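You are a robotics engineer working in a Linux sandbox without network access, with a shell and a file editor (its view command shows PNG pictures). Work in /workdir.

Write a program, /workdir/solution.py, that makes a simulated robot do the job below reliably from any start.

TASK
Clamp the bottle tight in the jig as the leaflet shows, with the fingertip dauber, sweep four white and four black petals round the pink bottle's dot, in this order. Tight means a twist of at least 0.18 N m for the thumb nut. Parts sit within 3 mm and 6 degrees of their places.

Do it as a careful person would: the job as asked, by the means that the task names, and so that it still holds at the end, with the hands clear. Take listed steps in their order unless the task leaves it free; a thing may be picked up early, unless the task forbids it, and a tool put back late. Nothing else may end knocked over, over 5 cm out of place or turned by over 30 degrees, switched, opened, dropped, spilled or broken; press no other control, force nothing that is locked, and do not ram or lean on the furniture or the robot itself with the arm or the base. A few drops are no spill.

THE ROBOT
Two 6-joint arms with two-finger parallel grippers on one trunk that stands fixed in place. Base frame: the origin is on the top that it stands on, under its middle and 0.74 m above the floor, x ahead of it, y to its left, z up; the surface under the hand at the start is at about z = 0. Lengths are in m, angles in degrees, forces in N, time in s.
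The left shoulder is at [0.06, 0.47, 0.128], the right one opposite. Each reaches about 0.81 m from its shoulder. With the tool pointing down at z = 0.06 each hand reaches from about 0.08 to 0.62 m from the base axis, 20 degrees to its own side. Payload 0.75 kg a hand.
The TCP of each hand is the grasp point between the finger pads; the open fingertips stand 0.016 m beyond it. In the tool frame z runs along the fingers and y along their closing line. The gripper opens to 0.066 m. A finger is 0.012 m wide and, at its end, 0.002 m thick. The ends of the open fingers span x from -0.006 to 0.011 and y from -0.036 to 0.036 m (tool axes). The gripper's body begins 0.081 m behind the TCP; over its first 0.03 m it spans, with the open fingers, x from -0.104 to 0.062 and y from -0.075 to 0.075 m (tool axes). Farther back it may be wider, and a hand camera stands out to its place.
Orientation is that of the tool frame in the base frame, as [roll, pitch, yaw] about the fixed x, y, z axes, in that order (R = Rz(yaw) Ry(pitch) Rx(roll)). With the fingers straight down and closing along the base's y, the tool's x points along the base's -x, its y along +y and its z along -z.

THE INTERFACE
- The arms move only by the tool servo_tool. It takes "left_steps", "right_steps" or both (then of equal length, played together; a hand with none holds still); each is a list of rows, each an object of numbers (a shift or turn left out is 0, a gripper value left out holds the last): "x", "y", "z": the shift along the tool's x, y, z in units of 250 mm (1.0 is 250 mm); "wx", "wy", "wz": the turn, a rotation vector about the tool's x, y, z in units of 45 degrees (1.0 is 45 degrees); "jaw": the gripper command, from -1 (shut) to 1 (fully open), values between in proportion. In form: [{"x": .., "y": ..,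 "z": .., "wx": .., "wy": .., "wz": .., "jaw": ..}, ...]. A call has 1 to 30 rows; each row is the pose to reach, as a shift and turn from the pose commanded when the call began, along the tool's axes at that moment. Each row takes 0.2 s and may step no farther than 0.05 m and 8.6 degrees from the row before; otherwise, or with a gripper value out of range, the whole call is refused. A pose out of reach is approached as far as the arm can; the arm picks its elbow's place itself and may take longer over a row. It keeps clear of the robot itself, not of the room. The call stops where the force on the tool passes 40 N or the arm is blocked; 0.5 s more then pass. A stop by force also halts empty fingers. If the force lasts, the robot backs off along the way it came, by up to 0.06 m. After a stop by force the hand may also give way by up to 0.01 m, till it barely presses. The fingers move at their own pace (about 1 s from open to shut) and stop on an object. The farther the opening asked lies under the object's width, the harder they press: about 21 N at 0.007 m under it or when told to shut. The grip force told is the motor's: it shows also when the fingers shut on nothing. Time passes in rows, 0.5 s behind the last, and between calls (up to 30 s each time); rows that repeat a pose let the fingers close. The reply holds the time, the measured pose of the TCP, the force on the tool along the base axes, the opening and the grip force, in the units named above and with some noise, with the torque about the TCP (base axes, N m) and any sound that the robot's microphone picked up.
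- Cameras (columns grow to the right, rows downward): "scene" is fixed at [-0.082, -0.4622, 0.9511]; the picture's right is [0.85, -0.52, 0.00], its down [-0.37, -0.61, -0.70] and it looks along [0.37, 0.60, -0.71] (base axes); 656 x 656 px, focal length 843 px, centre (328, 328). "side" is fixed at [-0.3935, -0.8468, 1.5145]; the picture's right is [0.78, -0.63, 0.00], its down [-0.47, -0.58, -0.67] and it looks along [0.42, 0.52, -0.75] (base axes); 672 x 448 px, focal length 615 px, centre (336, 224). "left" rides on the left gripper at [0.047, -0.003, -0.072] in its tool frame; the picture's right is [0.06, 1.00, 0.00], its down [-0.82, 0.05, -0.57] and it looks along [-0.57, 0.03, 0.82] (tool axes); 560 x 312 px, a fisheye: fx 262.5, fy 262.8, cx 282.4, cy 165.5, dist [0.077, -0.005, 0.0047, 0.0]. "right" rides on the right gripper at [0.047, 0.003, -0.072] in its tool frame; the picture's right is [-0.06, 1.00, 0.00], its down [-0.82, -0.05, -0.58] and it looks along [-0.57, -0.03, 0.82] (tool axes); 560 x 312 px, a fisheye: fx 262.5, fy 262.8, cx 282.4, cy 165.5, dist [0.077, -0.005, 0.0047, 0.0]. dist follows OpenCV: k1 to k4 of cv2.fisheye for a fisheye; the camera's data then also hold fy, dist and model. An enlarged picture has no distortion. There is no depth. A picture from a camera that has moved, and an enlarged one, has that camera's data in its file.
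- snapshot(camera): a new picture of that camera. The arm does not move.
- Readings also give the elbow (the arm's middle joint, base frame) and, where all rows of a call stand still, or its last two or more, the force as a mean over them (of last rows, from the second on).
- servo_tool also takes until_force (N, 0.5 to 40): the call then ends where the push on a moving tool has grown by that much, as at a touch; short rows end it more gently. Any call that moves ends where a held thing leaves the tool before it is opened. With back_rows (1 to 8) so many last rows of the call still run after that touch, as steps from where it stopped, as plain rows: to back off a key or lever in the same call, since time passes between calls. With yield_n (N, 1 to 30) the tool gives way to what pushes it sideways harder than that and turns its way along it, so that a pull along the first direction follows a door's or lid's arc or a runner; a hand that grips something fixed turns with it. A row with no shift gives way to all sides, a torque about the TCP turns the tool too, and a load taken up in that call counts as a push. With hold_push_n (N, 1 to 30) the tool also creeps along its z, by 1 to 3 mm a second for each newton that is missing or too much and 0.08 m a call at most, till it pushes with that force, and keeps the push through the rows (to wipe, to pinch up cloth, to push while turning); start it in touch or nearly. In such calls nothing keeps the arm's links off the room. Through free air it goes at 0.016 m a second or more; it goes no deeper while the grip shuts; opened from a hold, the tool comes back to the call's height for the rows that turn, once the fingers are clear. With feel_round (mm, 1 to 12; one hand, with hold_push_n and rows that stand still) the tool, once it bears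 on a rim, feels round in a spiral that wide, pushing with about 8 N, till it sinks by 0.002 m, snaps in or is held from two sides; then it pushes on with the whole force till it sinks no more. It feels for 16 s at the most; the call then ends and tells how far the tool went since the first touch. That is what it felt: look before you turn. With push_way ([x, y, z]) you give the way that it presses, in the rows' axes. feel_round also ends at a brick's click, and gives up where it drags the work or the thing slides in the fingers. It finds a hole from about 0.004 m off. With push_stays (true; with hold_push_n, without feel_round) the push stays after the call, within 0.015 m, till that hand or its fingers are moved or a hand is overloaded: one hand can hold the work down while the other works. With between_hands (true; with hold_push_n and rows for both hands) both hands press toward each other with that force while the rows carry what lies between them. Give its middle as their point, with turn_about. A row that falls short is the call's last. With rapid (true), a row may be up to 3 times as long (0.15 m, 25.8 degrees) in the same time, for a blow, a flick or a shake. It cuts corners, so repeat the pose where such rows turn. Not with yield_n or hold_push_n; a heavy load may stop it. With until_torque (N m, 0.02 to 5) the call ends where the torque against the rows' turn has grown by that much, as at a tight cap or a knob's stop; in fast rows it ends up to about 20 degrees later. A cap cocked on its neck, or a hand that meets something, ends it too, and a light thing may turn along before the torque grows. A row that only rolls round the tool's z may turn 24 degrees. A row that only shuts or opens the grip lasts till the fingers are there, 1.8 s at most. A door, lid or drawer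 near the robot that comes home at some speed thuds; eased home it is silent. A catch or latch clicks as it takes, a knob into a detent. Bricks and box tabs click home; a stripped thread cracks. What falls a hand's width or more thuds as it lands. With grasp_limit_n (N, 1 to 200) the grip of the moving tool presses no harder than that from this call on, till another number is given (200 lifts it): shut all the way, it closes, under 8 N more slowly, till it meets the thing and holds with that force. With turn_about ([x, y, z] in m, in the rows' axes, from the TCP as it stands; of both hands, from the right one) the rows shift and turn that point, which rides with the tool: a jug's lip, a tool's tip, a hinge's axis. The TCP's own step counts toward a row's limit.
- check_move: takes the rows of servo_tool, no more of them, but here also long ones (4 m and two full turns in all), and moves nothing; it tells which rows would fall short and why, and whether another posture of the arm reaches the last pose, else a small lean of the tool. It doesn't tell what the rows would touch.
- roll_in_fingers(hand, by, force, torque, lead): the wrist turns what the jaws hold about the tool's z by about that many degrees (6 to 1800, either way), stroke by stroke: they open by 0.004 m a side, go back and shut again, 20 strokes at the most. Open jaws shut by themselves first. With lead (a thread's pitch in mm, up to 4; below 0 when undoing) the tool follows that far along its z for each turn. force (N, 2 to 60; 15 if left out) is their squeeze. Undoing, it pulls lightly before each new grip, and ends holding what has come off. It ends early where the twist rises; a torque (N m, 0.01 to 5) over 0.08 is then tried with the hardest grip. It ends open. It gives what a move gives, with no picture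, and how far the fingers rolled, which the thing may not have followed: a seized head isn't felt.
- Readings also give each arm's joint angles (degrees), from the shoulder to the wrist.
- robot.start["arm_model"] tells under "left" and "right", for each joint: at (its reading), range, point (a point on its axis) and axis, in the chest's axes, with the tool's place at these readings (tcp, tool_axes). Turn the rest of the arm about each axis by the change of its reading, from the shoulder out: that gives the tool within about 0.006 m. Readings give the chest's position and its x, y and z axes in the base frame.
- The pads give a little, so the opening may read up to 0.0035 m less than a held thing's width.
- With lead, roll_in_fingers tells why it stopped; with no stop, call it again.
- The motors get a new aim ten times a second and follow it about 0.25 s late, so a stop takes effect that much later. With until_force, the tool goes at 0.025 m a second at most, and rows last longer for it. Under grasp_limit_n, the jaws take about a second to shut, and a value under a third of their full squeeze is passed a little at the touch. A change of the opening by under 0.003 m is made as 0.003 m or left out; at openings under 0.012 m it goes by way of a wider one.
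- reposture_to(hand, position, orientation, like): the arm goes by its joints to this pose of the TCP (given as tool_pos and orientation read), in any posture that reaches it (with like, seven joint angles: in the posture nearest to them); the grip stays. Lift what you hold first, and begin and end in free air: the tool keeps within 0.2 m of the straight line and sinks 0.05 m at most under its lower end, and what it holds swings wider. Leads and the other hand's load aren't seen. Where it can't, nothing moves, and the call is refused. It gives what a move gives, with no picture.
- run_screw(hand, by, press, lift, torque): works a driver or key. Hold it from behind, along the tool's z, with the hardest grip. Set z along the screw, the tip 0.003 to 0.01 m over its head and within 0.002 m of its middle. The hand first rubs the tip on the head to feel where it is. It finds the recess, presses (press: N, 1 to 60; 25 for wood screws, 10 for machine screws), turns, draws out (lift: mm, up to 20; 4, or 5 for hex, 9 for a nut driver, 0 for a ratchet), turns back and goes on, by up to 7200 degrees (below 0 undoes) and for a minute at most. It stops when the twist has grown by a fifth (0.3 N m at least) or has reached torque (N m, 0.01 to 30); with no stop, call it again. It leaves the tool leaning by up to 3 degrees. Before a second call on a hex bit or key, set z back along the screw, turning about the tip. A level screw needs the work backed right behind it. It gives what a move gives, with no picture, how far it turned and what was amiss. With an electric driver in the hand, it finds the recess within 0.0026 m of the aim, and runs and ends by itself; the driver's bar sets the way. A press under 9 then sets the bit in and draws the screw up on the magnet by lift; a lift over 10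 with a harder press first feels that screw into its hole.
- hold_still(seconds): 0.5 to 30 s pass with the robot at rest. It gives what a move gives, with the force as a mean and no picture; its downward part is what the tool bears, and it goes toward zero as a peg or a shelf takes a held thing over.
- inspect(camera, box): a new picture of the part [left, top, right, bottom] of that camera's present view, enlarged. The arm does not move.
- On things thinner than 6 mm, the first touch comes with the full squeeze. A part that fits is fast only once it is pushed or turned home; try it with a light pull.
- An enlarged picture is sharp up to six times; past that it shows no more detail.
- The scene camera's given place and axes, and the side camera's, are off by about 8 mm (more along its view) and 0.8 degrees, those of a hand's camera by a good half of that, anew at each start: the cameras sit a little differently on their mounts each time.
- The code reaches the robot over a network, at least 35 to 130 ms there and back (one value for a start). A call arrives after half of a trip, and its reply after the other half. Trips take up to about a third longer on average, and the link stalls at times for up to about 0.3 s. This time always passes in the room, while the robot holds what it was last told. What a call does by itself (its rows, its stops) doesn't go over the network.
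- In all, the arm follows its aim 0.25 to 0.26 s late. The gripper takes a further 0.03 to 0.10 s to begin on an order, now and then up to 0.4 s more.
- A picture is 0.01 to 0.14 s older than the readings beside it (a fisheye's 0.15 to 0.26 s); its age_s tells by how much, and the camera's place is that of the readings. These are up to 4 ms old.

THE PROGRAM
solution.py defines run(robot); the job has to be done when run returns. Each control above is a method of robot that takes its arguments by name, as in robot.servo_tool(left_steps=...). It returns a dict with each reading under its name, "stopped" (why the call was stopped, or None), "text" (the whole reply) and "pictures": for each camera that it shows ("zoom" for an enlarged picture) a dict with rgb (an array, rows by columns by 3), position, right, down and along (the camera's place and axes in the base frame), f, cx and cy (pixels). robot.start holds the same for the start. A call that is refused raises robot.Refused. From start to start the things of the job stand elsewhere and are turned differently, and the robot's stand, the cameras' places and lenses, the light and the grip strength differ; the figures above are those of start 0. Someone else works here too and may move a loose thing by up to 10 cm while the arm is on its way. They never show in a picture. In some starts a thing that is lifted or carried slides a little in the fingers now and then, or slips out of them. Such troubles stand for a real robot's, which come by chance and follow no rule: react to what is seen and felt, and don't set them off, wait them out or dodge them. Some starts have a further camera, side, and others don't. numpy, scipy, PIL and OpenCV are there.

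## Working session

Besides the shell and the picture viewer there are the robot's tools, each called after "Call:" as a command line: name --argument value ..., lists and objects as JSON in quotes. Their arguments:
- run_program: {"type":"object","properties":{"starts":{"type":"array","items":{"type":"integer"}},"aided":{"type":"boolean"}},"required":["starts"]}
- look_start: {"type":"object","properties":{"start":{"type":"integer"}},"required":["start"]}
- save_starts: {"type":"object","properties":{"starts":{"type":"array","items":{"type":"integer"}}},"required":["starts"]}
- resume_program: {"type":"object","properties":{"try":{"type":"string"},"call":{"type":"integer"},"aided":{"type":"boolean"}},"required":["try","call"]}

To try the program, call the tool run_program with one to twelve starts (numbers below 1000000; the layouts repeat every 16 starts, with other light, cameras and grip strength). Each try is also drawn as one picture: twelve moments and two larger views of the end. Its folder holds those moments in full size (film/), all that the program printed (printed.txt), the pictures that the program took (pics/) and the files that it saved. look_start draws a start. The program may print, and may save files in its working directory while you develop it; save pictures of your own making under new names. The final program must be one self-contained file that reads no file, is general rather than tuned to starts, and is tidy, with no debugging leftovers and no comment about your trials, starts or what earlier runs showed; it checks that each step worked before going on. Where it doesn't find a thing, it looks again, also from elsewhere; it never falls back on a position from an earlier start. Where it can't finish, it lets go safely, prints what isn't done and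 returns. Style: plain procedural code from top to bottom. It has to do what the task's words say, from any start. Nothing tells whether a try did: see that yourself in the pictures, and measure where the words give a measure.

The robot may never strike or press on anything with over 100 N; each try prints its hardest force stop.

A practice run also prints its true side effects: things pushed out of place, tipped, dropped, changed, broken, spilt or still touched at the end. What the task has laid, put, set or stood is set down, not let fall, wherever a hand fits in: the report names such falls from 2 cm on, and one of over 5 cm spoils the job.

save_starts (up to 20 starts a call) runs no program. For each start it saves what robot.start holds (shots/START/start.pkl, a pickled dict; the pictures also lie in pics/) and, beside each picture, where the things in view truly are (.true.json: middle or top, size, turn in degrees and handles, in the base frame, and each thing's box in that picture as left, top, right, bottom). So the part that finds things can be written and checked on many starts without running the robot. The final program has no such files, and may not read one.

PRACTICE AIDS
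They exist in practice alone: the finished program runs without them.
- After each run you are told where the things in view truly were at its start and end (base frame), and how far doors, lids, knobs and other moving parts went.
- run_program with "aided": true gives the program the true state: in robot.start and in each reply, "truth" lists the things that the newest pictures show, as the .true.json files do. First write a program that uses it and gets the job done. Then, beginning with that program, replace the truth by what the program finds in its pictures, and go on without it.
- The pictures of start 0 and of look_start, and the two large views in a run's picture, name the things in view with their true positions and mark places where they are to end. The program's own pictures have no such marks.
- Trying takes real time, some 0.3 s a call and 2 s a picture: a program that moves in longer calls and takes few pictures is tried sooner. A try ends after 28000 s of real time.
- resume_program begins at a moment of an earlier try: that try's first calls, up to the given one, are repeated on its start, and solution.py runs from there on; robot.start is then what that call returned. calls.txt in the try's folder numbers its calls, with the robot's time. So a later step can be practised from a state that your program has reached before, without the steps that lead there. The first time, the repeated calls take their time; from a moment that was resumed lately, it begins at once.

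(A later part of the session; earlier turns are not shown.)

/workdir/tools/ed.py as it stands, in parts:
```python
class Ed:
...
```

```bash
cd /workdir && cat src/d_arm.py src/f_look.py; cat /tmp/x2.py
```

```text
# ---------------------------------------------------------------- the arms

JOINTS = [0, 1, 3, 4, 5, 6]            # the third of the seven readings belongs to no joint
DOWN = pose(R=np.diag([-1.0, 1.0, -1.0]))
FULL_OPENING, EMPTY = 66.0, 6.0        # millimetres; fingers that shut further than EMPTY hold nothing
WRIST_REACH = 0.597                    # from the shoulder, with the elbow still a little bent
TIPS = shift(3.9 * MM, 0, 15.5 * MM)   # the point between the fingertips, in the tool's frame
# What is unknown about an arm: six joint offsets (degrees), the sag of shoulder, elbow and
# wrist (degrees per N m), and the place of its foot beside the jig (mm).
ERROR_SPREAD = np.r_[2.0, 2.0, 2.0, 3.0, 3.0, 3.0, 0.2, 0.4, 1.0, 1.0, 20.0, 20.0, 1.0]


class Failed(Exception):
    """A step of the job could not be done."""


def new_arm(robot, side):
    first = robot.start
    arm = {"robot": robot, "side": side, "model": first["arm_model"][side], "errors": np.zeros(len(ERROR_SPREAD)),
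           "error_doubt": np.diag(ERROR_SPREAD ** 2), "sightings": [], "fix": np.zeros(6), "load": None,
           "chest": pose(first["chest position"], np.array(first["chest axes"]).T)}
    note(arm, first)
    arm["mount"] = inv(arm["read"]) @ prepare(first["pictures"][side])["told"]
    arm["home"] = arm["angles"]
    arm["foot"] = carry(arm["chest"], arm["model"]["point"][0]) * [1, 1, 0]
    return arm


def note(arm, reply):
    side = arm["side"]
    arm["reply"] = reply
    arm["read"] = pose(reply[side + "_tool_pos"],
                       Rotation.from_euler("xyz", reply[side + "_orientation"], degrees=True).as_matrix())
    arm["angles"] = np.array(reply[side + "_joint angles"])[JOINTS]
    arm["opening"] = reply[side + "_opening"] / MM
    arm["force"] = np.array(reply.get(side + "_mean force", reply[side + "_force"]))
    return reply


def forward(arm, angles):
    """Tool poses, joint axes and points on them, for rows of six joint angles."""
    model, angles = arm["model"], np.atleast_2d(angles)
    T = np.tile(arm["chest"], (len(angles), 1, 1))
    axes, points = [], []
    for column, k in enumerate(JOINTS):
        axis, point = unit(np.array(model["axis"][k])), np.array(model["point"][k])
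        axes.append(T[:, :3, :3] @ axis)
        points.append(T[:, :3, :3] @ point + T[:, :3, 3])
        step = np.tile(np.eye(4), (len(angles), 1, 1))
        step[:, :3, :3] = Rotation.from_rotvec(np.outer(angles[:, column] - model["at"][k], axis) * DEG).as_matrix()
        step[:, :3, 3] = point - step[:, :3, :3] @ point
        T = T @ step
    tool = pose(model["tcp"], Rotation.from_matrix(np.array(model["tool_axes"]).T).as_matrix())
    return T @ tool, np.stack(axes, 1), np.stack(points, 1)


def warp(arm, angles, errors):
    """Transforms from the tool's pose as read to its true pose, for rows of joint angles."""
    tools, axes, points = forward(arm, angles)
    hand = tools[:, :3, :3] @ [-0.015, 0, -0.11] + tools[:, :3, 3]
    masses = ((0.8, (points[:, 1] + points[:, 2]) / 2, 1), (0.9, (points[:, 2] + points[:, 4]) / 2, 2), (0.75, hand, 4))
    bent = np.atleast_2d(angles) + errors[:6]
    for joint, sag in zip((1, 2, 3, 4), errors[6:10]):
        for mass, middle, last in masses:
            if joint <= last:
                bent[:, joint] += sag * (np.cross(middle - points[:, joint], [0, 0, -9.8 * mass]) * axes[:, joint]).sum(1)
    return pose(errors[10:] * MM) @ forward(arm, bent)[0] @ np.linalg.inv(tools)


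def true_pose(arm, angles):
    return warp(arm, angles, arm["errors"])[0] @ forward(arm, angles)[0][0]


def hand_pose(arm):
    """Where the tool truly is: the reading, corrected by the calibration and by the last look."""
    T = warp(arm, arm["angles"], arm["errors"])[0] @ arm["read"]
    return pose(T[:3, 3] + arm["fix"][:3], Rotation.from_rotvec(arm["fix"][3:]).as_matrix() @ T[:3, :3])


def correct(arm, true):
    """Takes over a true pose of the tool that was seen in a picture."""
    T = warp(arm, arm["angles"], arm["errors"])[0] @ arm["read"]
    arm["fix"] = np.r_[true[:3, 3] - T[:3, 3], to_vector(true @ inv(T))[3:]]


def pose_doubt(arm):
    """Covariance of the tool's true pose, in its own frame."""
    base = warp(arm, arm["angles"], arm["errors"])[0] @ arm["read"]
    rates = np.stack([to_vector(inv(base) @ warp(arm, arm["angles"], arm["errors"] + 0.01 * step)[0] @ arm["read"])
                      for step in np.eye(len(ERROR_SPREAD))], 1) / 0.01
    return rates @ arm["error_doubt"] @ rates.T + np.diag(spread(1.0, 0.3) ** 2)


def calibrate(arm):
    """Fits the arm's errors to all the tool poses that were seen against the jig."""
    angles, reads, trues, weights = (np.array(column) for column in zip(*arm["sightings"]))

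    def misses(errors):
        gaps = np.linalg.inv(trues) @ warp(arm, angles, errors) @ reads
        gaps = np.c_[gaps[:, :3, 3], Rotation.from_matrix(gaps[:, :3, :3]).as_rotvec()]
        return np.r_[np.einsum("kij,kj->ki", weights, gaps).ravel(), errors / ERROR_SPREAD]

    result = least_squares(misses, arm["errors"], loss="soft_l1", f_scale=2.0)
    arm["errors"], arm["error_doubt"] = result.x, np.linalg.inv(result.jac.T @ result.jac)


def joint_rates(arm, angles):
    """How the tool shifts and turns, in the base's axes, for each degree of each joint."""
    tools, axes, points = forward(arm, angles)
    return np.r_[np.cross(axes[0], tools[0, :3, 3] - points[0]).T, axes[0].T] * DEG


def overreach(arm, angles):
    """For rows of joint angles, how far they are beyond a safe range (degrees) or reach (mm); below zero within both."""
    low, high = np.array(arm["model"]["range"])[JOINTS].T
    points = forward(arm, angles)[2]
    beyond = np.maximum(low + 3 - angles, angles - high + 3).max(-1)
    return np.maximum(beyond, (np.linalg.norm(points[:, 4] - points[:, 1], axis=1) - WRIST_REACH) / MM)


def angles_for(arm, target):
    """Joint angles that put the tool at a true pose with the elbow up, or None if it is out of reach."""
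    bearing = np.arctan2(*(target[:3, 3] - 0.19 * target[:3, 2] - arm["foot"])[1::-1]) / DEG
    angles = np.array([arm["model"]["axis"][0][2] * bearing, 10.0, 100.0, 0.0, 70.0, 0.0])
    tools, axes, _ = forward(arm, angles)
    angles[5] = wrap(heading(inv(tools[0]) @ target) * np.sign(axes[0, 5] @ tools[0, :3, 2]))
    for _ in range(20):
        tool = true_pose(arm, angles)
        gap = np.r_[target[:3, 3] - tool[:3, 3], to_vector(target @ inv(tool))[3:]]
        if np.abs(gap).max() < 1e-4:
            angles[5] = wrap(angles[5])
            return angles if overreach(arm, angles)[0] < 0 else None
        rates = joint_rates(arm, angles)
        step = np.linalg.solve(rates.T @ rates + 1e-9 * np.eye(6), rates.T @ gap)
        angles = angles + step * min(1, 25 / np.abs(step).max())
    return None


def row(step, jaw=None):
    values = dict(zip(("x", "y", "z", "wx", "wy", "wz"), map(float, np.r_[step[:3] / 0.25, step[3:] / DEG / 45])))
    return values if jaw is None else {**values, "jaw": jaw}


def play(arm, rows, **options):
    """Plays rows. Unless options ask for a stop, a stop means that the hand has met or lost something."""
    try:
        reply = note(arm, arm["robot"].servo_tool(**{arm["side"] + "_steps": rows}, **options))
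    except arm["robot"].Refused as refusal:
        raise Failed("a move of the %s arm was refused: %s" % (arm["side"], refusal))
    if reply["stopped"] and not options:
        raise Failed("the %s arm %s" % (arm["side"], reply["stopped"].split(";")[0]))
    return reply


def follow(arm, path, rest=1, **options):
    """Plays tool poses, given relative to the present one, in as few calls as they need."""
    path, origin = list(path) + [path[-1]] * rest, np.eye(4)
    for first in range(0, len(path), 30):
        reply = play(arm, [row(to_vector(inv(origin) @ T)) for T in path[first:first + 30]], **options)
        origin = path[first:first + 30][-1]
        if reply["stopped"]:
            break
    return reply


def eased(step, pace=20.0, spin=6.0):
    """Shares of a step, row by row, that start and end gently: pace mm and spin degrees a row at most."""
    count = int(np.ceil(1.3 * max(np.linalg.norm(step[:3]) / MM / pace, np.linalg.norm(step[3:]) / DEG / spin, 0.1)))
    s = np.arange(1, count + 1) / count
    return s - 0.3 * np.sin(2 * np.pi * s) / (2 * np.pi)


def glide(arm, target, pace=20.0, rest=1, **options):
    """A straight move to a true pose near by."""
    step = to_vector(inv(hand_pose(arm)) @ target)
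    return follow(arm, [from_vector(step * s) for s in eased(step, pace)], rest, **options)


def settle(arm, target, mm=(1.0, 1.0, 2.0), degrees=0.7, tries=12, point=np.eye(4)):
    """Nudges a point that rides with the tool to a true pose; the joints stick, so it takes many small steps."""
    for count in range(tries + 1):
        now = hand_pose(arm) @ point
        gap = np.r_[target[:3, 3] - now[:3, 3], to_vector(target @ inv(now))[3:]]
        if (np.abs(to_vector(inv(target) @ now)) <= spread(np.array(mm), np.array(degrees))).all():
            return True
        if count < tries:
            gap *= np.r_[0.55, 0.55, 0.8, 0.5, 0.5, 0.5] if count else 0.8
            aim = pose(now[:3, 3] + gap[:3], Rotation.from_rotvec(gap[3:]).as_matrix() @ now[:3, :3])
            glide(arm, aim @ inv(point), rest=0)
    return False


def set_opening(arm, millimetres, rows=1, **options):
    jaw = float(np.clip(2 * millimetres / FULL_OPENING - 1, -1, 1))
    return play(arm, [{"jaw": jaw}] * rows, **options)


# ---------------------------------------------------------------- looking with a hand's camera

def finger_edges(opening):
    """The edges of the two fingers that the hand's camera sees, in the tool's frame."""
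    lines = (((8.9, -0.1, 15.5), (-1, -0.1, 15.5), 0.6), ((-1, -0.1, 15.5), (-14, 3.5, -20), 1.5),
             ((8.9, 1.8, 15.5), (15.2, 15.6, -16), 1.5))
    return [stroke(*[(x, side * (opening / 2 + y), z) for x, y, z in (a, b)], pitch)
            for side in (1, -1) for a, b, pitch in lines]


def snapshot(arm):
    return prepare(arm["robot"].snapshot(camera=arm["side"])["pictures"][arm["side"]])


def enlarged(arm, wide, points, margin=12):
    """An enlarged picture of the part of the hand camera's view that holds these points."""
    pixels = project(wide, carry(inv(hand_pose(arm) @ arm["mount"]), points))
    rows, columns = wide["rgb"].shape[:2]
    low, high = (np.clip(end, 0, [columns, rows]) for end in (pixels.min(0), pixels.max(0)))
    half = np.clip((high - low).max() / 2 + margin, 50, 150)
    middle = np.clip((low + high) / 2, half, [columns - half, rows - half])
    box = [int(value) for value in np.r_[middle - half, middle + half]]
    return prepare(arm["robot"].inspect(camera=arm["side"], box=box)["pictures"]["zoom"])


def own_blockers(arm, tool):
    """What hides the view from the hand itself: the fingers, and what they hold."""
    blockers = [placed(shape([], finger_solids(arm["opening"], 1.0)), tool)]
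    if arm["load"]:
        blockers.append(placed(arm["load"]["shape"], tool @ arm["grip"]))
    return blockers


def find_mount(arm):
    """Finds the camera's place on the hand from how it sees the open and half-open fingers."""
    told = None
    for opening in (FULL_OPENING, 36.0, FULL_OPENING):
        set_opening(arm, opening, 4)
        wide = snapshot(arm)
        fingers = placed(shape(finger_edges(arm["opening"]), []), np.eye(4))
        if told is None:
            told, doubt = inv(arm["read"]) @ wide["told"], np.diag(spread(np.array([4, 4, 6]), 0.35) ** 2)
            A = transfer(told)
            arm["mount"] = inv(search(wide, told, fingers, [], A @ doubt @ A.T, 5000)) @ told
            arm["mount"] = pose(fit([wide], arm["mount"], [fingers], doubt=doubt)[:3, 3], told[:3, :3])
        near = enlarged(arm, wide, carry(hand_pose(arm), fingers["shape"]["edges"][:, :3]), 0)
        arm["mount"] = fit([wide, near], arm["mount"], [fingers], doubt=doubt, reaches=(4, 3, 2, 2))
        doubt = wide["doubt"] + np.diag(spread(0.2, 0.05) ** 2)
    if fingers["match"] < 0.6:
        raise Failed("the %s camera does not make out its fingers" % arm["side"])


def camera_doubt(arm):
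    A = transfer(inv(arm["mount"]))
    return A @ pose_doubt(arm) @ A.T


def sight_jig(arm, room, view, wide_search=False):
    """Finds the tool's true pose from the jig's edges, and adds it to the arm's calibration."""
    jig, tool = room["jig"], hand_pose(arm)
    camera, doubt = tool @ arm["mount"], camera_doubt(arm)
    others = [part for part in room["parts"] if part is not arm["load"]]
    if wide_search:
        A = transfer(inv(jig["pose"]) @ camera)
        seen = search(view, camera, jig, own_blockers(arm, tool) + others, A @ doubt @ A.T, 4000)
        camera = jig["pose"] @ inv(seen) @ camera
    camera = fit([view], camera, [jig], own_blockers(arm, camera @ inv(arm["mount"])) + others, 4 * doubt, (5, 3, 2, 2))
    debug("jig match %.2f of %d" % (jig["match"], jig["count"]), to_vector(inv(tool) @ camera @ inv(arm["mount"])) / spread(1, 1))
    if jig["match"] < 0.75 or jig["count"] < (200 if wide_search else 60):
        return False
    A = transfer(arm["mount"])
    weight = np.linalg.cholesky(np.linalg.inv(A @ view["doubt"] @ A.T + np.diag(spread(0.5, 0.25) ** 2))).T
    arm["sightings"].append((arm["angles"], arm["read"], camera @ inv(arm["mount"]), weight))
    calibrate(arm)
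    correct(arm, camera @ inv(arm["mount"]))
    return True


def sight_load(arm, room, view):
    """Finds how the held part sits between the fingers, in which it may have slid and swivelled."""
    blockers = own_blockers(arm, np.eye(4))[:1] + [placed(thing["shape"], inv(hand_pose(arm)) @ thing["pose"])
                                                   for thing in obstacles(arm, room)]
    guesses = [placed(arm["load"]["shape"], arm["grip"], mm, degrees, inv(arm["grip"]) @ TIPS)
               for mm, degrees in (((2.5, 0.7, 2.5), (1.5, 5, 1.5)), ((6, 1.5, 6), (10, 20, 4)), ((10, 1.5, 10), (10, 45, 4)))]
    load = locate(view, arm["mount"], guesses[:2], blockers)
    if load["match"] < 0.6:
        load = locate(view, arm["mount"], guesses[2:], blockers)
    debug("load match %.2f of %d" % (load["match"], load["count"]), gap(TIPS, load["pose"] @ inv(arm["grip"]) @ TIPS))
    keep("load", view, arm["mount"], [load], blockers)
    if load["match"] < 0.6 or arm["opening"] < EMPTY:
        raise Failed("the %s has slipped in the fingers" % arm["load"]["kind"]["name"])
    arm["grip"] = load["pose"]


def sight_part(arm, room, part, view, mm=6.0, degrees=5.0, tilt=0.7, rise=3.0, askew=False):
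    """Finds a part near where it was last seen: tilted as it was or, with askew, perhaps not. Returns whether it is there."""
    tool = hand_pose(arm)
    blockers = own_blockers(arm, tool) + obstacles(arm, room, part)
    tilt, room_axes = 4.0 if has_fallen(part) else tilt, pose(R=part["pose"][:3, :3].T)
    guesses = [placed(part["shape"], part["pose"], (mm, mm, rise), (tilt, tilt, degrees), room_axes),
               placed(part["shape"], part["pose"], 8, 7)]
    seen = locate(view, tool @ arm["mount"], guesses[:1 + askew], blockers)
    debug(part["kind"]["name"], "match %.2f of %d" % (seen["match"], seen["count"]), gap(part["pose"], seen["pose"]))
    keep("part", view, tool @ arm["mount"], [seen], blockers)
    if seen["match"] > 0.65:
        part["pose"] = seen["pose"]
    return seen["match"] > 0.65


def aimed(arm, point, distance, yaw, lean=0.0, ahead=-16.0):
    """A tool pose that shows a point at this distance, so many degrees off the camera's axis."""
    R = (turn("z", yaw) @ turn("y", lean) @ DOWN)[:3, :3]
    sight = arm["mount"][:3, :3] @ [0, np.sin(ahead * DEG), np.cos(ahead * DEG)]
    return pose(np.asarray(point) - R @ (arm["mount"][:3, 3] + distance * sight), R)

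def tell(robot, label):
    out=[]
    for cam in ('scene','side','left','right'):
        if cam in robot.start['pictures']:
            out+= [t for t in robot.snapshot(camera=cam)['truth'] if not any(t['centre']==o['centre'] for o in out)]
    pickle.dump(out,open('truth_%s.pkl'%label,'wb'))
    for t in out:
        if 'leaf' not in t['name'] and 'rack' not in t['name']: print('   T',label,t['name'],t['centre'],t['yaw'],t['tilt'],t['foot_top_z'])

def drop(arm,rng,extra=8):
    way=np.r_[rng.uniform(-0.02,0.02,2),0.06]
    R=hand_pose(arm)[:3,:3]
    k=rng.integers(0,4)
    jaw=2*(arm['opening']+extra)/FULL_OPENING-1
    rows=[row(np.r_[R.T@way*(i+1)/6,0,0,0],min(jaw,1) if i>=k else None) for i in range(6)]
    z=carry(hand_pose(arm),cargo_of(arm))[:,2].min()
    arm['robot'].servo_tool(**{arm['side']+'_steps':rows})
    note(arm,arm['robot'].hold_still(seconds=1.0))
    print('DROP',arm['load']['kind']['name'],'from',z,'+',k)
    arm['load']['fitted']=True;arm['load']=None

def run(robot):
    robot = Counter(robot)
    left, right = new_arm(robot, "left"), new_arm(robot, "right")
    room = {"jig": None, "racks": [], "parts": [], "walls": [], "paints": None, "dot": None}
    STATE.update(robot=robot, left=left, right=right, room=room)
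    rng=np.random.default_rng(int(abs(robot.start['left_tool_pos'][0])*1e5))
    try:
        room["jig"] = find_jig(robot)
        survey(left, right, room)
        tell(robot,'before')
        arm=left
        for sort,seat in ((SADDLE,(0,-105,6)),(SADDLE,(0,-15,6)),(STOP,(0,-154,6)),(STOP,(0,154,6)),(REST,(0,90,18)),(BAR,(0,90,92)),(NUT,(36,90,113)),(NUT,(-36,90,113)),(BOTTLE,0)):
            try:
                mark(take,(sort,),0)
                if sort is BOTTLE:
                    b=loose(room,BOTTLE)[0]
                    grip = grip_pose(NECK_PINCH, 0, 45, CORNER)
                    set_opening(arm, FULL_OPENING, 4)
                    travel(arm, room, shift(z=0.08) @ b["pose"] @ grip)
                    for rise, mm in ((0.03, 6), (0.006, 3)):
                        view = snapshot(arm);sight_jig(arm, room, view);sight_part(arm, room, b, view, mm, mm / 2)
                        glide(arm, shift(z=rise) @ b["pose"] @ grip, 10)
                    pinch_neck(arm, b, grip)
                    glide(arm, shift(z=0.06) @ b["pose"] @ shift(0.008) @ grip, 6)
                    drop(arm,rng,15)
                else:
                    take(arm,room,loose(room,sort),room['jig']['pose']@pose(np.array(seat)*MM))
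                    drop(arm,rng,4)
            except Failed as f:
                print('Trouble:',f)
                if arm['load']: arm['load']['fitted']=True
                set_opening(arm,50,3);arm['load']=None
                glide(arm, hand_pose(arm) @ shift(z=-0.05), 8)
        mark(look_round,(),0)
        look_round(arm,room,DUTIES['left'][0]);look_round(arm,room,DUTIES['left'][0],10)
        go_home(arm,room)
        tell(robot,'left')
        arm=right
        find_tools(arm,room)
        take_dauber(arm,room)
        drop(arm,rng,4)
        mark(look_round,(),0)
        look_round(arm,room,FAR_FAN);look_round(arm,room,FAR_FAN,10)
        go_home(arm,room)
        tell(robot,'end')
    except Failed as f:
        print('Stopped',f)
    finally:
        finish(robot)
```

```bash
cd /workdir && cat tools/ed.py && python3 - <<'E'
import sys; sys.path.insert(0,'tools')
from ed import Ed
e=Ed('h_handle') if False else None
E
cat src/g_survey.py; cat src/g_find.py
```

```text
class Ed:
    def __init__(s,p): s.p='/workdir/src/'+p;s.s=open(s.p).read()
    def rep(s,a,b,new):
        i=s.s.index(a);s.s=s.s[:i]+new+(s.s[s.s.index(b,i+1):] if b else '');s.save()
    def sub(s,a,b):
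        assert s.s.count(a)==1,(s.s.count(a),a)
        s.s=s.s.replace(a,b);s.save()
    def add(s,t): s.s+=t;s.save()
    def save(s): open(s.p,'w').write(s.s)

# ---------------------------------------------------------------- surveying the table

# Places to look from: degrees inward from straight ahead of an arm's foot, distance from it, and the hand's lean.
NEAR_FAN = ((82, 0.27, 25), (62, 0.27, 25), (42, 0.27, 25), (22, 0.27, 25), (2, 0.27, 25))
FAR_FAN = ((5, 0.39, 10), (16, 0.4, -10), (28, 0.41, 10), (42, 0.41, -10), (52, 0.42, 10))


def blot(view, image, thing):
    """Clears the pixels of an image that a thing takes up in the view."""
    for body in thing["shape"]["solids"]:
        pixels = project(view, carry(inv(view["camera"]) @ thing["pose"], skin([body], 5)))
        cv2.fillConvexPoly(image, cv2.convexHull(pixels.round().astype(np.int32)), 0)


def with_tones(arm, view):
    """Adds to a hand camera's view where it truly was, what the hand hides, and its colours beside the wood's."""
    view["camera"], view["blockers"] = hand_pose(arm) @ arm["mount"], own_blockers(arm, hand_pose(arm))
    for blocker in view["blockers"]:
        blot(view, view["open"], blocker)
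    tones = view["image"] @ np.float32([[1 / 3, 1, 0], [1 / 3, -1, 1], [1 / 3, 0, -1]])
    warm = (view["open"] > 0) & (tones[..., 2] > 0) & (np.abs(tones[..., 1] + tones[..., 2] - 0.6) < 0.3)
    view["tones"] = tones - np.median(tones[warm], 0)
    return view


def of_colour(view, colour):
    """How surely, from 0 to 1, each pixel lies within a colour's ranges."""
    low, high = np.float32(colour).T
    return np.clip(0.5 + np.minimum(view["tones"] - low, high - view["tones"]) / np.float32([0.2, 0.06, 0.06]), 0, 1).min(-1)


def dark_spots(view):
    """How surely, from 0 to 1, each pixel is darker than what lies round it, which broad shadows on the wood are not."""
    return np.clip(cv2.morphologyEx(view["tones"][..., 0], cv2.MORPH_BLACKHAT, np.ones((71, 71))) / 0.15 - 1, 0, 1)


def look_round(arm, room, fan, aside=0.0):
    """Views of the table from a fan of high places; aside, in degrees, gives other places than the usual ones."""
    views, inward = [], -np.sign(arm["foot"][1])
    for bearing, radius, lean in fan:
        place = pose(arm["foot"] + arm["errors"][10:] * MM) @ turn("z", inward * (bearing + aside))
        travel(arm, room, place @ shift(radius, 0, 0.25) @ turn("z", -2 * inward * aside) @ turn("y", lean) @ DOWN)
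        view = snapshot(arm)
        sight_jig(arm, room, view)
        views.append(with_tones(arm, view))
        record("survey", arm, views[-1], jig=room["jig"]["pose"], foot=arm["foot"])
    return views


def find_walls(views):
    """The robot's trunk, and, from where the wood ends in something pale, the wall at the left and the cards at the back."""
    paper, wood = (share(views, [of_colour(view, colour) for view in views], level(0)) for colour in (PAPER, WOOD))
    votes = paper - 3 * (wood > 0.5)
    back, left = (np.cumsum(np.flip(votes, axis), axis) for axis in (1, 0))
    walled = left.max(0) > 20
    wall = np.median(MAP_Y[::-1, 0][left.argmax(0)][walled]) / MM if walled.sum() > 30 else 900.0
    solids = [block((-600, 1000), (wall - margin, 1000), (z, 1000)) for margin, z in ((0, -10), (47, 250))]
    solids.append(solid([(x, y, z) for x, z in ((70, -10), (70, 90), (0, 400), (-300, -10), (-300, 400)) for y in (-70, 70)]))
    ys = MAP_Y[:, 0] / MM
    feet = np.where((back.max(1) > 5) & (ys < wall - 10), MAP_X[0, ::-1][back.argmax(1)], MAP_X.max()) / MM
    feet, first = grey_opening(median_filter(feet, 9), 61), 0
    for k in range(8, len(feet)):
        if k == len(feet) - 1 or (k - first >= 8 and np.ptp(feet[first:k + 1]) > 7):
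            foot = feet[first:k].min() - 2
            solids.append(solid([(x, y, z) for x, z in ((foot, 0), (foot + 65, 280), (1000, 0), (1000, 280))
                                 for y in (ys[first] - 3, ys[k] + 3)]))
            first = k
    return [placed(shape([], solids), np.eye(4))]


def refine(views, thing, blockers):
    """Fits a standing thing's edges in each view that shows it, and takes their middle. Returns how many views agree."""
    poses = []
    for view in views:
        camera, hiding = view["camera"], view["blockers"] + blockers
        seen = placed(thing["shape"], thing["pose"], (7, 7, 0), (1, 1, 5))
        facing_eye = ~hidden(camera[:3, 3], carry(seen["pose"], outline(seen, camera[:3, 3])[:, :3]), [seen])
        if len(visible_edges(view, camera, seen, hiding)) > 0.7 * facing_eye.sum():
            if locate(view, camera, [seen], hiding)["match"] > 0.75:
                poses.append(to_vector(inv(thing["pose"]) @ seen["pose"]))
    if not poses:
        return 0
    middle = np.median(poses, 0)
    thing["pose"] = thing["pose"] @ from_vector(middle * [1, 1, 0, 0, 0, 1])
    return (np.linalg.norm((poses - middle)[:, :3], axis=1) < 4 * MM).sum()


def covers(thing, points, margin):
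    """Which points lie over a thing, within a margin."""
    corners = carry(thing["pose"], np.concatenate([body["corners"] for body in thing["shape"]["solids"]]))
    sides = ConvexHull(corners[:, :2]).equations
    return (points[..., :2] @ sides[:, :2].T + sides[:, 2]).max(-1) < margin


def find_rack(arm, room, views):
    rack = placed(rack_shape(), find_flat(views, rack_shape(), open_table(arm, room)))
    return [rack] if refine(views, rack, []) else []


def open_table(arm, room, with_jig=False):
    """The cells of the map that are ahead of the robot, within an arm's reach and not behind a wall."""
    cells = level(0.001)
    away = np.linalg.norm(cells - arm["foot"] - arm["errors"][10:] * MM, axis=-1)
    free = (MAP_X > 0) & (away > 0.115) & (away < 0.6)
    free &= with_jig | ~covers(room["jig"], cells, 0.004)
    for body in room["walls"][0]["shape"]["solids"]:
        free &= (cells @ body["planes"][:, :3].T + body["planes"][:, 3]).max(-1) > 0
    return free


def on_floor(room, T):
    """A pose over the table, raised where the rack or the jig's plate lies under it."""
    floors = [(rack, RACK_FLOOR) for rack in room["racks"]] + [(room["jig"], PLATE)]
    return shift(z=sum(height * MM for thing, height in floors if covers(thing, T[:3, 3], 0))) @ T


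def find_posture(views, part, spot, coloured, blockers):
    """The merit and the pose of a part near a spot: its present one, or a posture whose edges and colour suit the views better.

    coloured tells, for many poses, how much of the part lies on its colour.
    """
    views = [view for view in views if shown_at(view, view["open"], spot[None, None, :3, 3])[1].all()]
    maps = {slack: [edge_maps(view, min(slack, 3)) for view in views] for slack in (5, 3, 2, 1)}
    sort = part["kind"]
    size = np.linalg.norm(np.ptp(sort["skin"], axis=0)) / MM

    def edges_at(T):
        return [visible_edges(view, view["camera"], placed(sort["shape"], T), view["blockers"] + blockers) for view in views]

    def merit(tries, slack, edges):
        agreeing = sum(len(seen) * (agreement(view, strengths, inv(view["camera"]) @ tries, seen[::1 + len(seen) // 60]) - 0.45)
                       for view, strengths, seen in zip(views, maps[slack], edges) if len(seen))
        return 0.15 + agreeing / usual_count + 0.5 * coloured(tries)

    usual_count = sum(map(len, edges_at(spot))) + 1
    results = [(merit(part["pose"][None], 1, edges_at(part["pose"]))[0], part["pose"], -1)]
    for rank, posture in enumerate(sort["postures"]):
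        rise, tilt = (size / 25, size / 12) if rank else (0, 0)
        seeds = np.array([climb(spot @ turn("z", yaw), np.diag(spread(np.array([size / 6, size / 6, rise]), np.array([0, 0, 17])) ** 2),
                                lambda tries, _: coloured(tries @ posture), 120) for yaw in range(0, 360, 45)])
        colours = coloured(seeds @ posture)
        for T in seeds[colours > colours.max() - 0.08]:
            edges = edges_at(T @ posture)
            T = climb(T, np.diag(spread(np.array([4, 4, rise]), np.array([tilt, tilt, 10])) ** 2),
                      lambda tries, slack: merit(tries @ posture, slack, edges), 240) @ posture
            results.append((merit(T[None], 1, edges_at(T))[0], T, rank))
    best = {}  # debug
    for r in sorted(results, key=lambda r: -r[0]): best.setdefault(r[2], round(float(r[0]), 2))  # debug
    debug("      postures", best)
    return max(results, key=lambda result: result[0])[:2]


def find_parts(arm, room, views, sort, count, any_posture, with_jig):
    """Up to so many parts of a sort: the places where the views agree on its colour and on its edges."""
    images = [of_colour(view, sort["colour"]) * (dark_spots(view) if sort is REST else 1) for view in views]
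    points = sort["skin"][np.random.default_rng(0).permutation(len(sort["skin"]))[:70]]
    size, table, found = np.linalg.norm(points[:, :2], axis=1).max(), open_table(arm, room, with_jig), []
    heights = [sort["postures"][0][2, 3] + np.percentile(points[:, 2], 70)] + [0.012] * any_posture + [0.03] * with_jig
    for (view, image), part in product(zip(views, images), room["parts"]):
        if part["kind"] is sort:
            blot(view, image, part)

    def coloured(tries, _=None, points=points):
        return share(views, images, points @ tries[:, :3, :3].transpose(0, 2, 1) + tries[:, None, :3, 3]).mean(1)

    while len(found) < count + 6 and sum(score > 0.75 for score, _ in found) < count:
        evidence = table * np.max([cv2.GaussianBlur(layer, (0, 0), 1.5) - cv2.GaussianBlur(layer, (0, 0), size / CELL + 3)
                                   for layer in (share(views, images, level(z)) for z in heights)], 0)
        cell = np.unravel_index(evidence.argmax(), evidence.shape)
        if evidence[cell] < 0.15:
            break
        spot = shift(MAP_X[cell], MAP_Y[cell])
        T = climb(spot @ sort["postures"][0], np.diag([size / 2, size / 2, 0, 0, 0, 2]) ** 2, coloured, 700)
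        part = {**placed(sort["shape"], on_floor(room, T)), "kind": sort}
        agreeing = refine(views, part, room["parts"]) if coloured(part["pose"][None])[0] > 0.3 else 0
        score = coloured(part["pose"][None])[0] + (0.1 * min(agreeing, 3) if agreeing else -0.18)
        if any_posture:
            score, T = find_posture(views, part, on_floor(room, spot), coloured, room["parts"])
            boss_up = sort is NUT and T[2, 2] > 0.9 and coloured(T[None], points=ring(0, 0, 17, 5.8)[:, :3])[0] < 0.4
            part["pose"] = T @ shift(z=17 * MM) @ turn("y", 180) if boss_up else T
        found.append((score, part))
        debug("   ", sort["name"], where(room, part["pose"]), "peak %.2f score %.2f" % (evidence[cell], score))
        table &= ~covers(part, level(0), 0.005) & (np.hypot(MAP_X - MAP_X[cell], MAP_Y - MAP_Y[cell]) > 0.015)
        for view, image in zip(views, images) if score > 0.4 else ():
            blot(view, image, part)
    return [part for score, part in sorted(found, key=lambda entry: -entry[0])[:count] if score > 0.5]


def find_paints(views, middle, reach):
    """The palette's big white and big black blob of paint within reach of a place, or None."""
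    x, y = np.meshgrid(*[np.arange(-reach, reach, MM) + centre for centre in middle[:2]])
    cells, peaks = np.stack([x, y, np.full_like(x, 12 * MM)], -1), []
    for colour, radius in ((WHITE, 9.5), (BLACK, 7)):
        seen = share(views, [of_colour(view, colour) for view in views], cells)
        round_spot = cv2.GaussianBlur(seen, (0, 0), 0.6 * radius) - cv2.GaussianBlur(seen, (0, 0), 1.2 * radius)
        tops = (round_spot == cv2.dilate(round_spot, np.ones((11, 11)))) & (round_spot > 0.12)
        peaks.append(list(zip(round_spot[tops], cells[tops])))
    pairs = [(white * black, {"white": a, "black": b}) for (white, a), (black, b) in product(*peaks)
             if 0.044 < np.linalg.norm(a - b) < 0.058 and white * black > 0.07]
    debug("    paints", [(round(float(v), 3), p["white"][:2] / MM, p["black"][:2] / MM) for v, p in sorted(pairs, key=lambda pair: -pair[0])[:3]])
    return max(pairs, key=lambda pair: pair[0])[1] if pairs else None


def find_loose(arm, room, fan, needed, views=(), upset=False):
    """Finds anew the needed parts that are not in the jig; where some are missing, looks from other places too.

    After an upset, parts may have fallen over, also on the jig's plate. Returns the views.
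    """
    kept = [part for part in room["parts"] if part is arm["load"] or not any(part["kind"] is sort for sort, _ in needed)
            or (covers(room["jig"], part["pose"][:3, 3], 0) and not has_fallen(part))]
    views = list(views)
    for aside in (0, 10):
        if aside or not views:
            views += look_round(arm, room, fan, aside)
        room["parts"], missing = list(kept), 0
        for sort, count in needed:
            count -= sum(part["kind"] is sort for part in kept)
            any_posture = upset and bool(sort["holds"])
            found = find_parts(arm, room, views, sort, count, any_posture, any_posture and aside > 0) if count else []
            room["parts"] += found
            missing += count - len(found)
        if not missing:
            break
    return views


def loose(room, sort):
    """The parts of a sort that are not yet fitted."""
    parts = [part for part in room["parts"] if part["kind"] is sort and not part.get("fitted")]
    if not parts:
        raise Failed("the %s is not found" % sort["name"])
    return parts


def forget(room, part):
    room["parts"] = [other for other in room["parts"] if other is not part]

# ---------------------------------------------------------------- finding the jig and calibrating on it

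CELL = 0.003
MAP_X, MAP_Y = np.meshgrid(np.arange(-0.1, 0.8, CELL), np.arange(-0.8, 0.8, CELL))


def shown_at(view, image, points):
    """An image's values where these points of the room lie in its view, and which of them it shows."""
    points = carry(inv(view["camera"]), points)
    pixels = project(view, points)
    return sample(image, pixels), in_frame(view, pixels) & (unit(points)[..., 2] > 0.4) & (sample(view["open"], pixels) > 0)


def level(z):
    return np.stack([MAP_X, MAP_Y, np.full_like(MAP_X, z)], -1)


def share(views, images, points):
    """The mean of the images' values at points, over the views that show them; a lone view counts less."""
    values, shown = map(np.array, zip(*[shown_at(view, image, points) for view, image in zip(views, images)]))
    return (values * shown).sum(0) / (shown.sum(0) + 0.3)


def find_flat(views, shape_of_thing, allowed=True):
    """The pose on the table at which the long edges of a flat thing's top suit the pictures best."""
    heights, counts = np.unique(shape_of_thing["edges"][:, 2], return_counts=True)
    edges = shape_of_thing["edges"][shape_of_thing["edges"][:, 2] == heights[counts.argmax()]][::4]
    laid_out = [shown_at(view, view["image"], level(edges[0, 2])) for view in views]
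    maps = sum(edge_maps({"image": image}, 1) * shown for image, shown in laid_out) / (sum(shown for _, shown in laid_out) + 0.3)
    border = int(np.linalg.norm(edges[:, :2], axis=1).max() / CELL) + 2
    maps = np.pad(np.float32(maps * allowed), ((0, 0), (border, border), (border, border)))
    rows, columns = MAP_X.shape
    results = []
    for yaw in range(0, 360, 2):
        R = turn("z", yaw)[:3, :3]
        cells, along = np.round(edges[:, :3] @ R.T / CELL).astype(int) + border, edges[:, 3:] @ R.T
        bins = np.round(np.arctan2(-along[:, 0], along[:, 1]) * 8 / np.pi).astype(int) % 8
        merit = sum(maps[k, v:v + rows, u:u + columns] for k, (u, v, _) in zip(bins, cells))
        best = np.unravel_index(merit.argmax(), merit.shape)
        results.append((merit[best], shift(MAP_X[best], MAP_Y[best]) @ turn("z", yaw)))
    return max(results, key=lambda result: result[0])[1]


def find_jig(robot):
    """The jig as one of the fixed cameras shows it."""
    for camera in [name for name in ("scene", "side") if name in robot.start["pictures"]] * 2:
        view = prepare(robot.snapshot(camera=camera)["pictures"][camera])
        jig = placed(jig_shape(), find_flat([view], jig_shape()), (30, 30, 0), (0, 0, 3))
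        fit([view], view["told"], [jig], doubt=np.diag(spread(8, 0.8) ** 2))
        debug("jig by", camera, jig["match"], jig["pose"][:3, 3] / MM, heading(jig["pose"]))
        if jig["match"] > 0.55:
            return placed(jig["shape"], jig["pose"])
    raise Failed("the jig was not found")


def jig_views(arm, room):
    """Joint angles at which the hand is above the jig and sees many of its edges, each with their number."""
    jig, lens, rng, views = room["jig"], prepare(arm["robot"].start["pictures"][arm["side"]]), np.random.default_rng(0), []
    for _ in range(250):
        point = carry(jig["pose"], [0, rng.uniform(-0.15, 0.15), 0.018])
        bearing = np.arctan2(*(point - arm["foot"])[1::-1]) / DEG
        tool = aimed(arm, point, rng.uniform(0.24, 0.36), bearing + rng.uniform(-120, 120), rng.uniform(-25, 25))
        tool = pose(tool[:3, 3]) @ turn("z", bearing) @ turn("y", rng.uniform(-15, 10)) @ turn("z", -bearing) @ pose(R=tool[:3, :3])
        above = carry(inv(jig["pose"]), tool[:3, 3])
        angles = angles_for(arm, tool) if abs(above[0]) < 0.11 and above[2] > 0.18 else None
        if angles is not None and angles[1] > -12:
            count = len(visible_edges(lens, tool @ arm["mount"], jig, own_blockers(arm, tool)))
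            if count > 330:
                views.append((angles, count))
    return views


def calibrate_on_jig(arm, room):
    """Looks at the jig from many postures, each as unlike the earlier ones as can be."""
    views, visited = jig_views(arm, room), []
    debug(len(views), "jig views")
    while views and len(visited) < 14 and len(arm["sightings"]) < 7:
        if arm["sightings"]:
            merits = [min(np.linalg.norm((angles - other) * [1, 1, 1, 1, 1, 0.4]) for other in visited)
                      for angles, _ in views]
        else:
            merits = [count for _, count in views]
        angles, _ = views.pop(int(np.argmax(merits)))
        for station in find_way(arm, room, angles):
            swing(arm, station)
        if not visited:
            find_mount(arm)
        visited.append(angles)
        view = snapshot(arm)
        sight_jig(arm, room, view, wide_search=True)
        record("calib", arm, view)
    debug("errors", arm["errors"])
    if len(arm["sightings"]) < 4:
        raise Failed("the %s camera does not make out the jig" % arm["side"])
```

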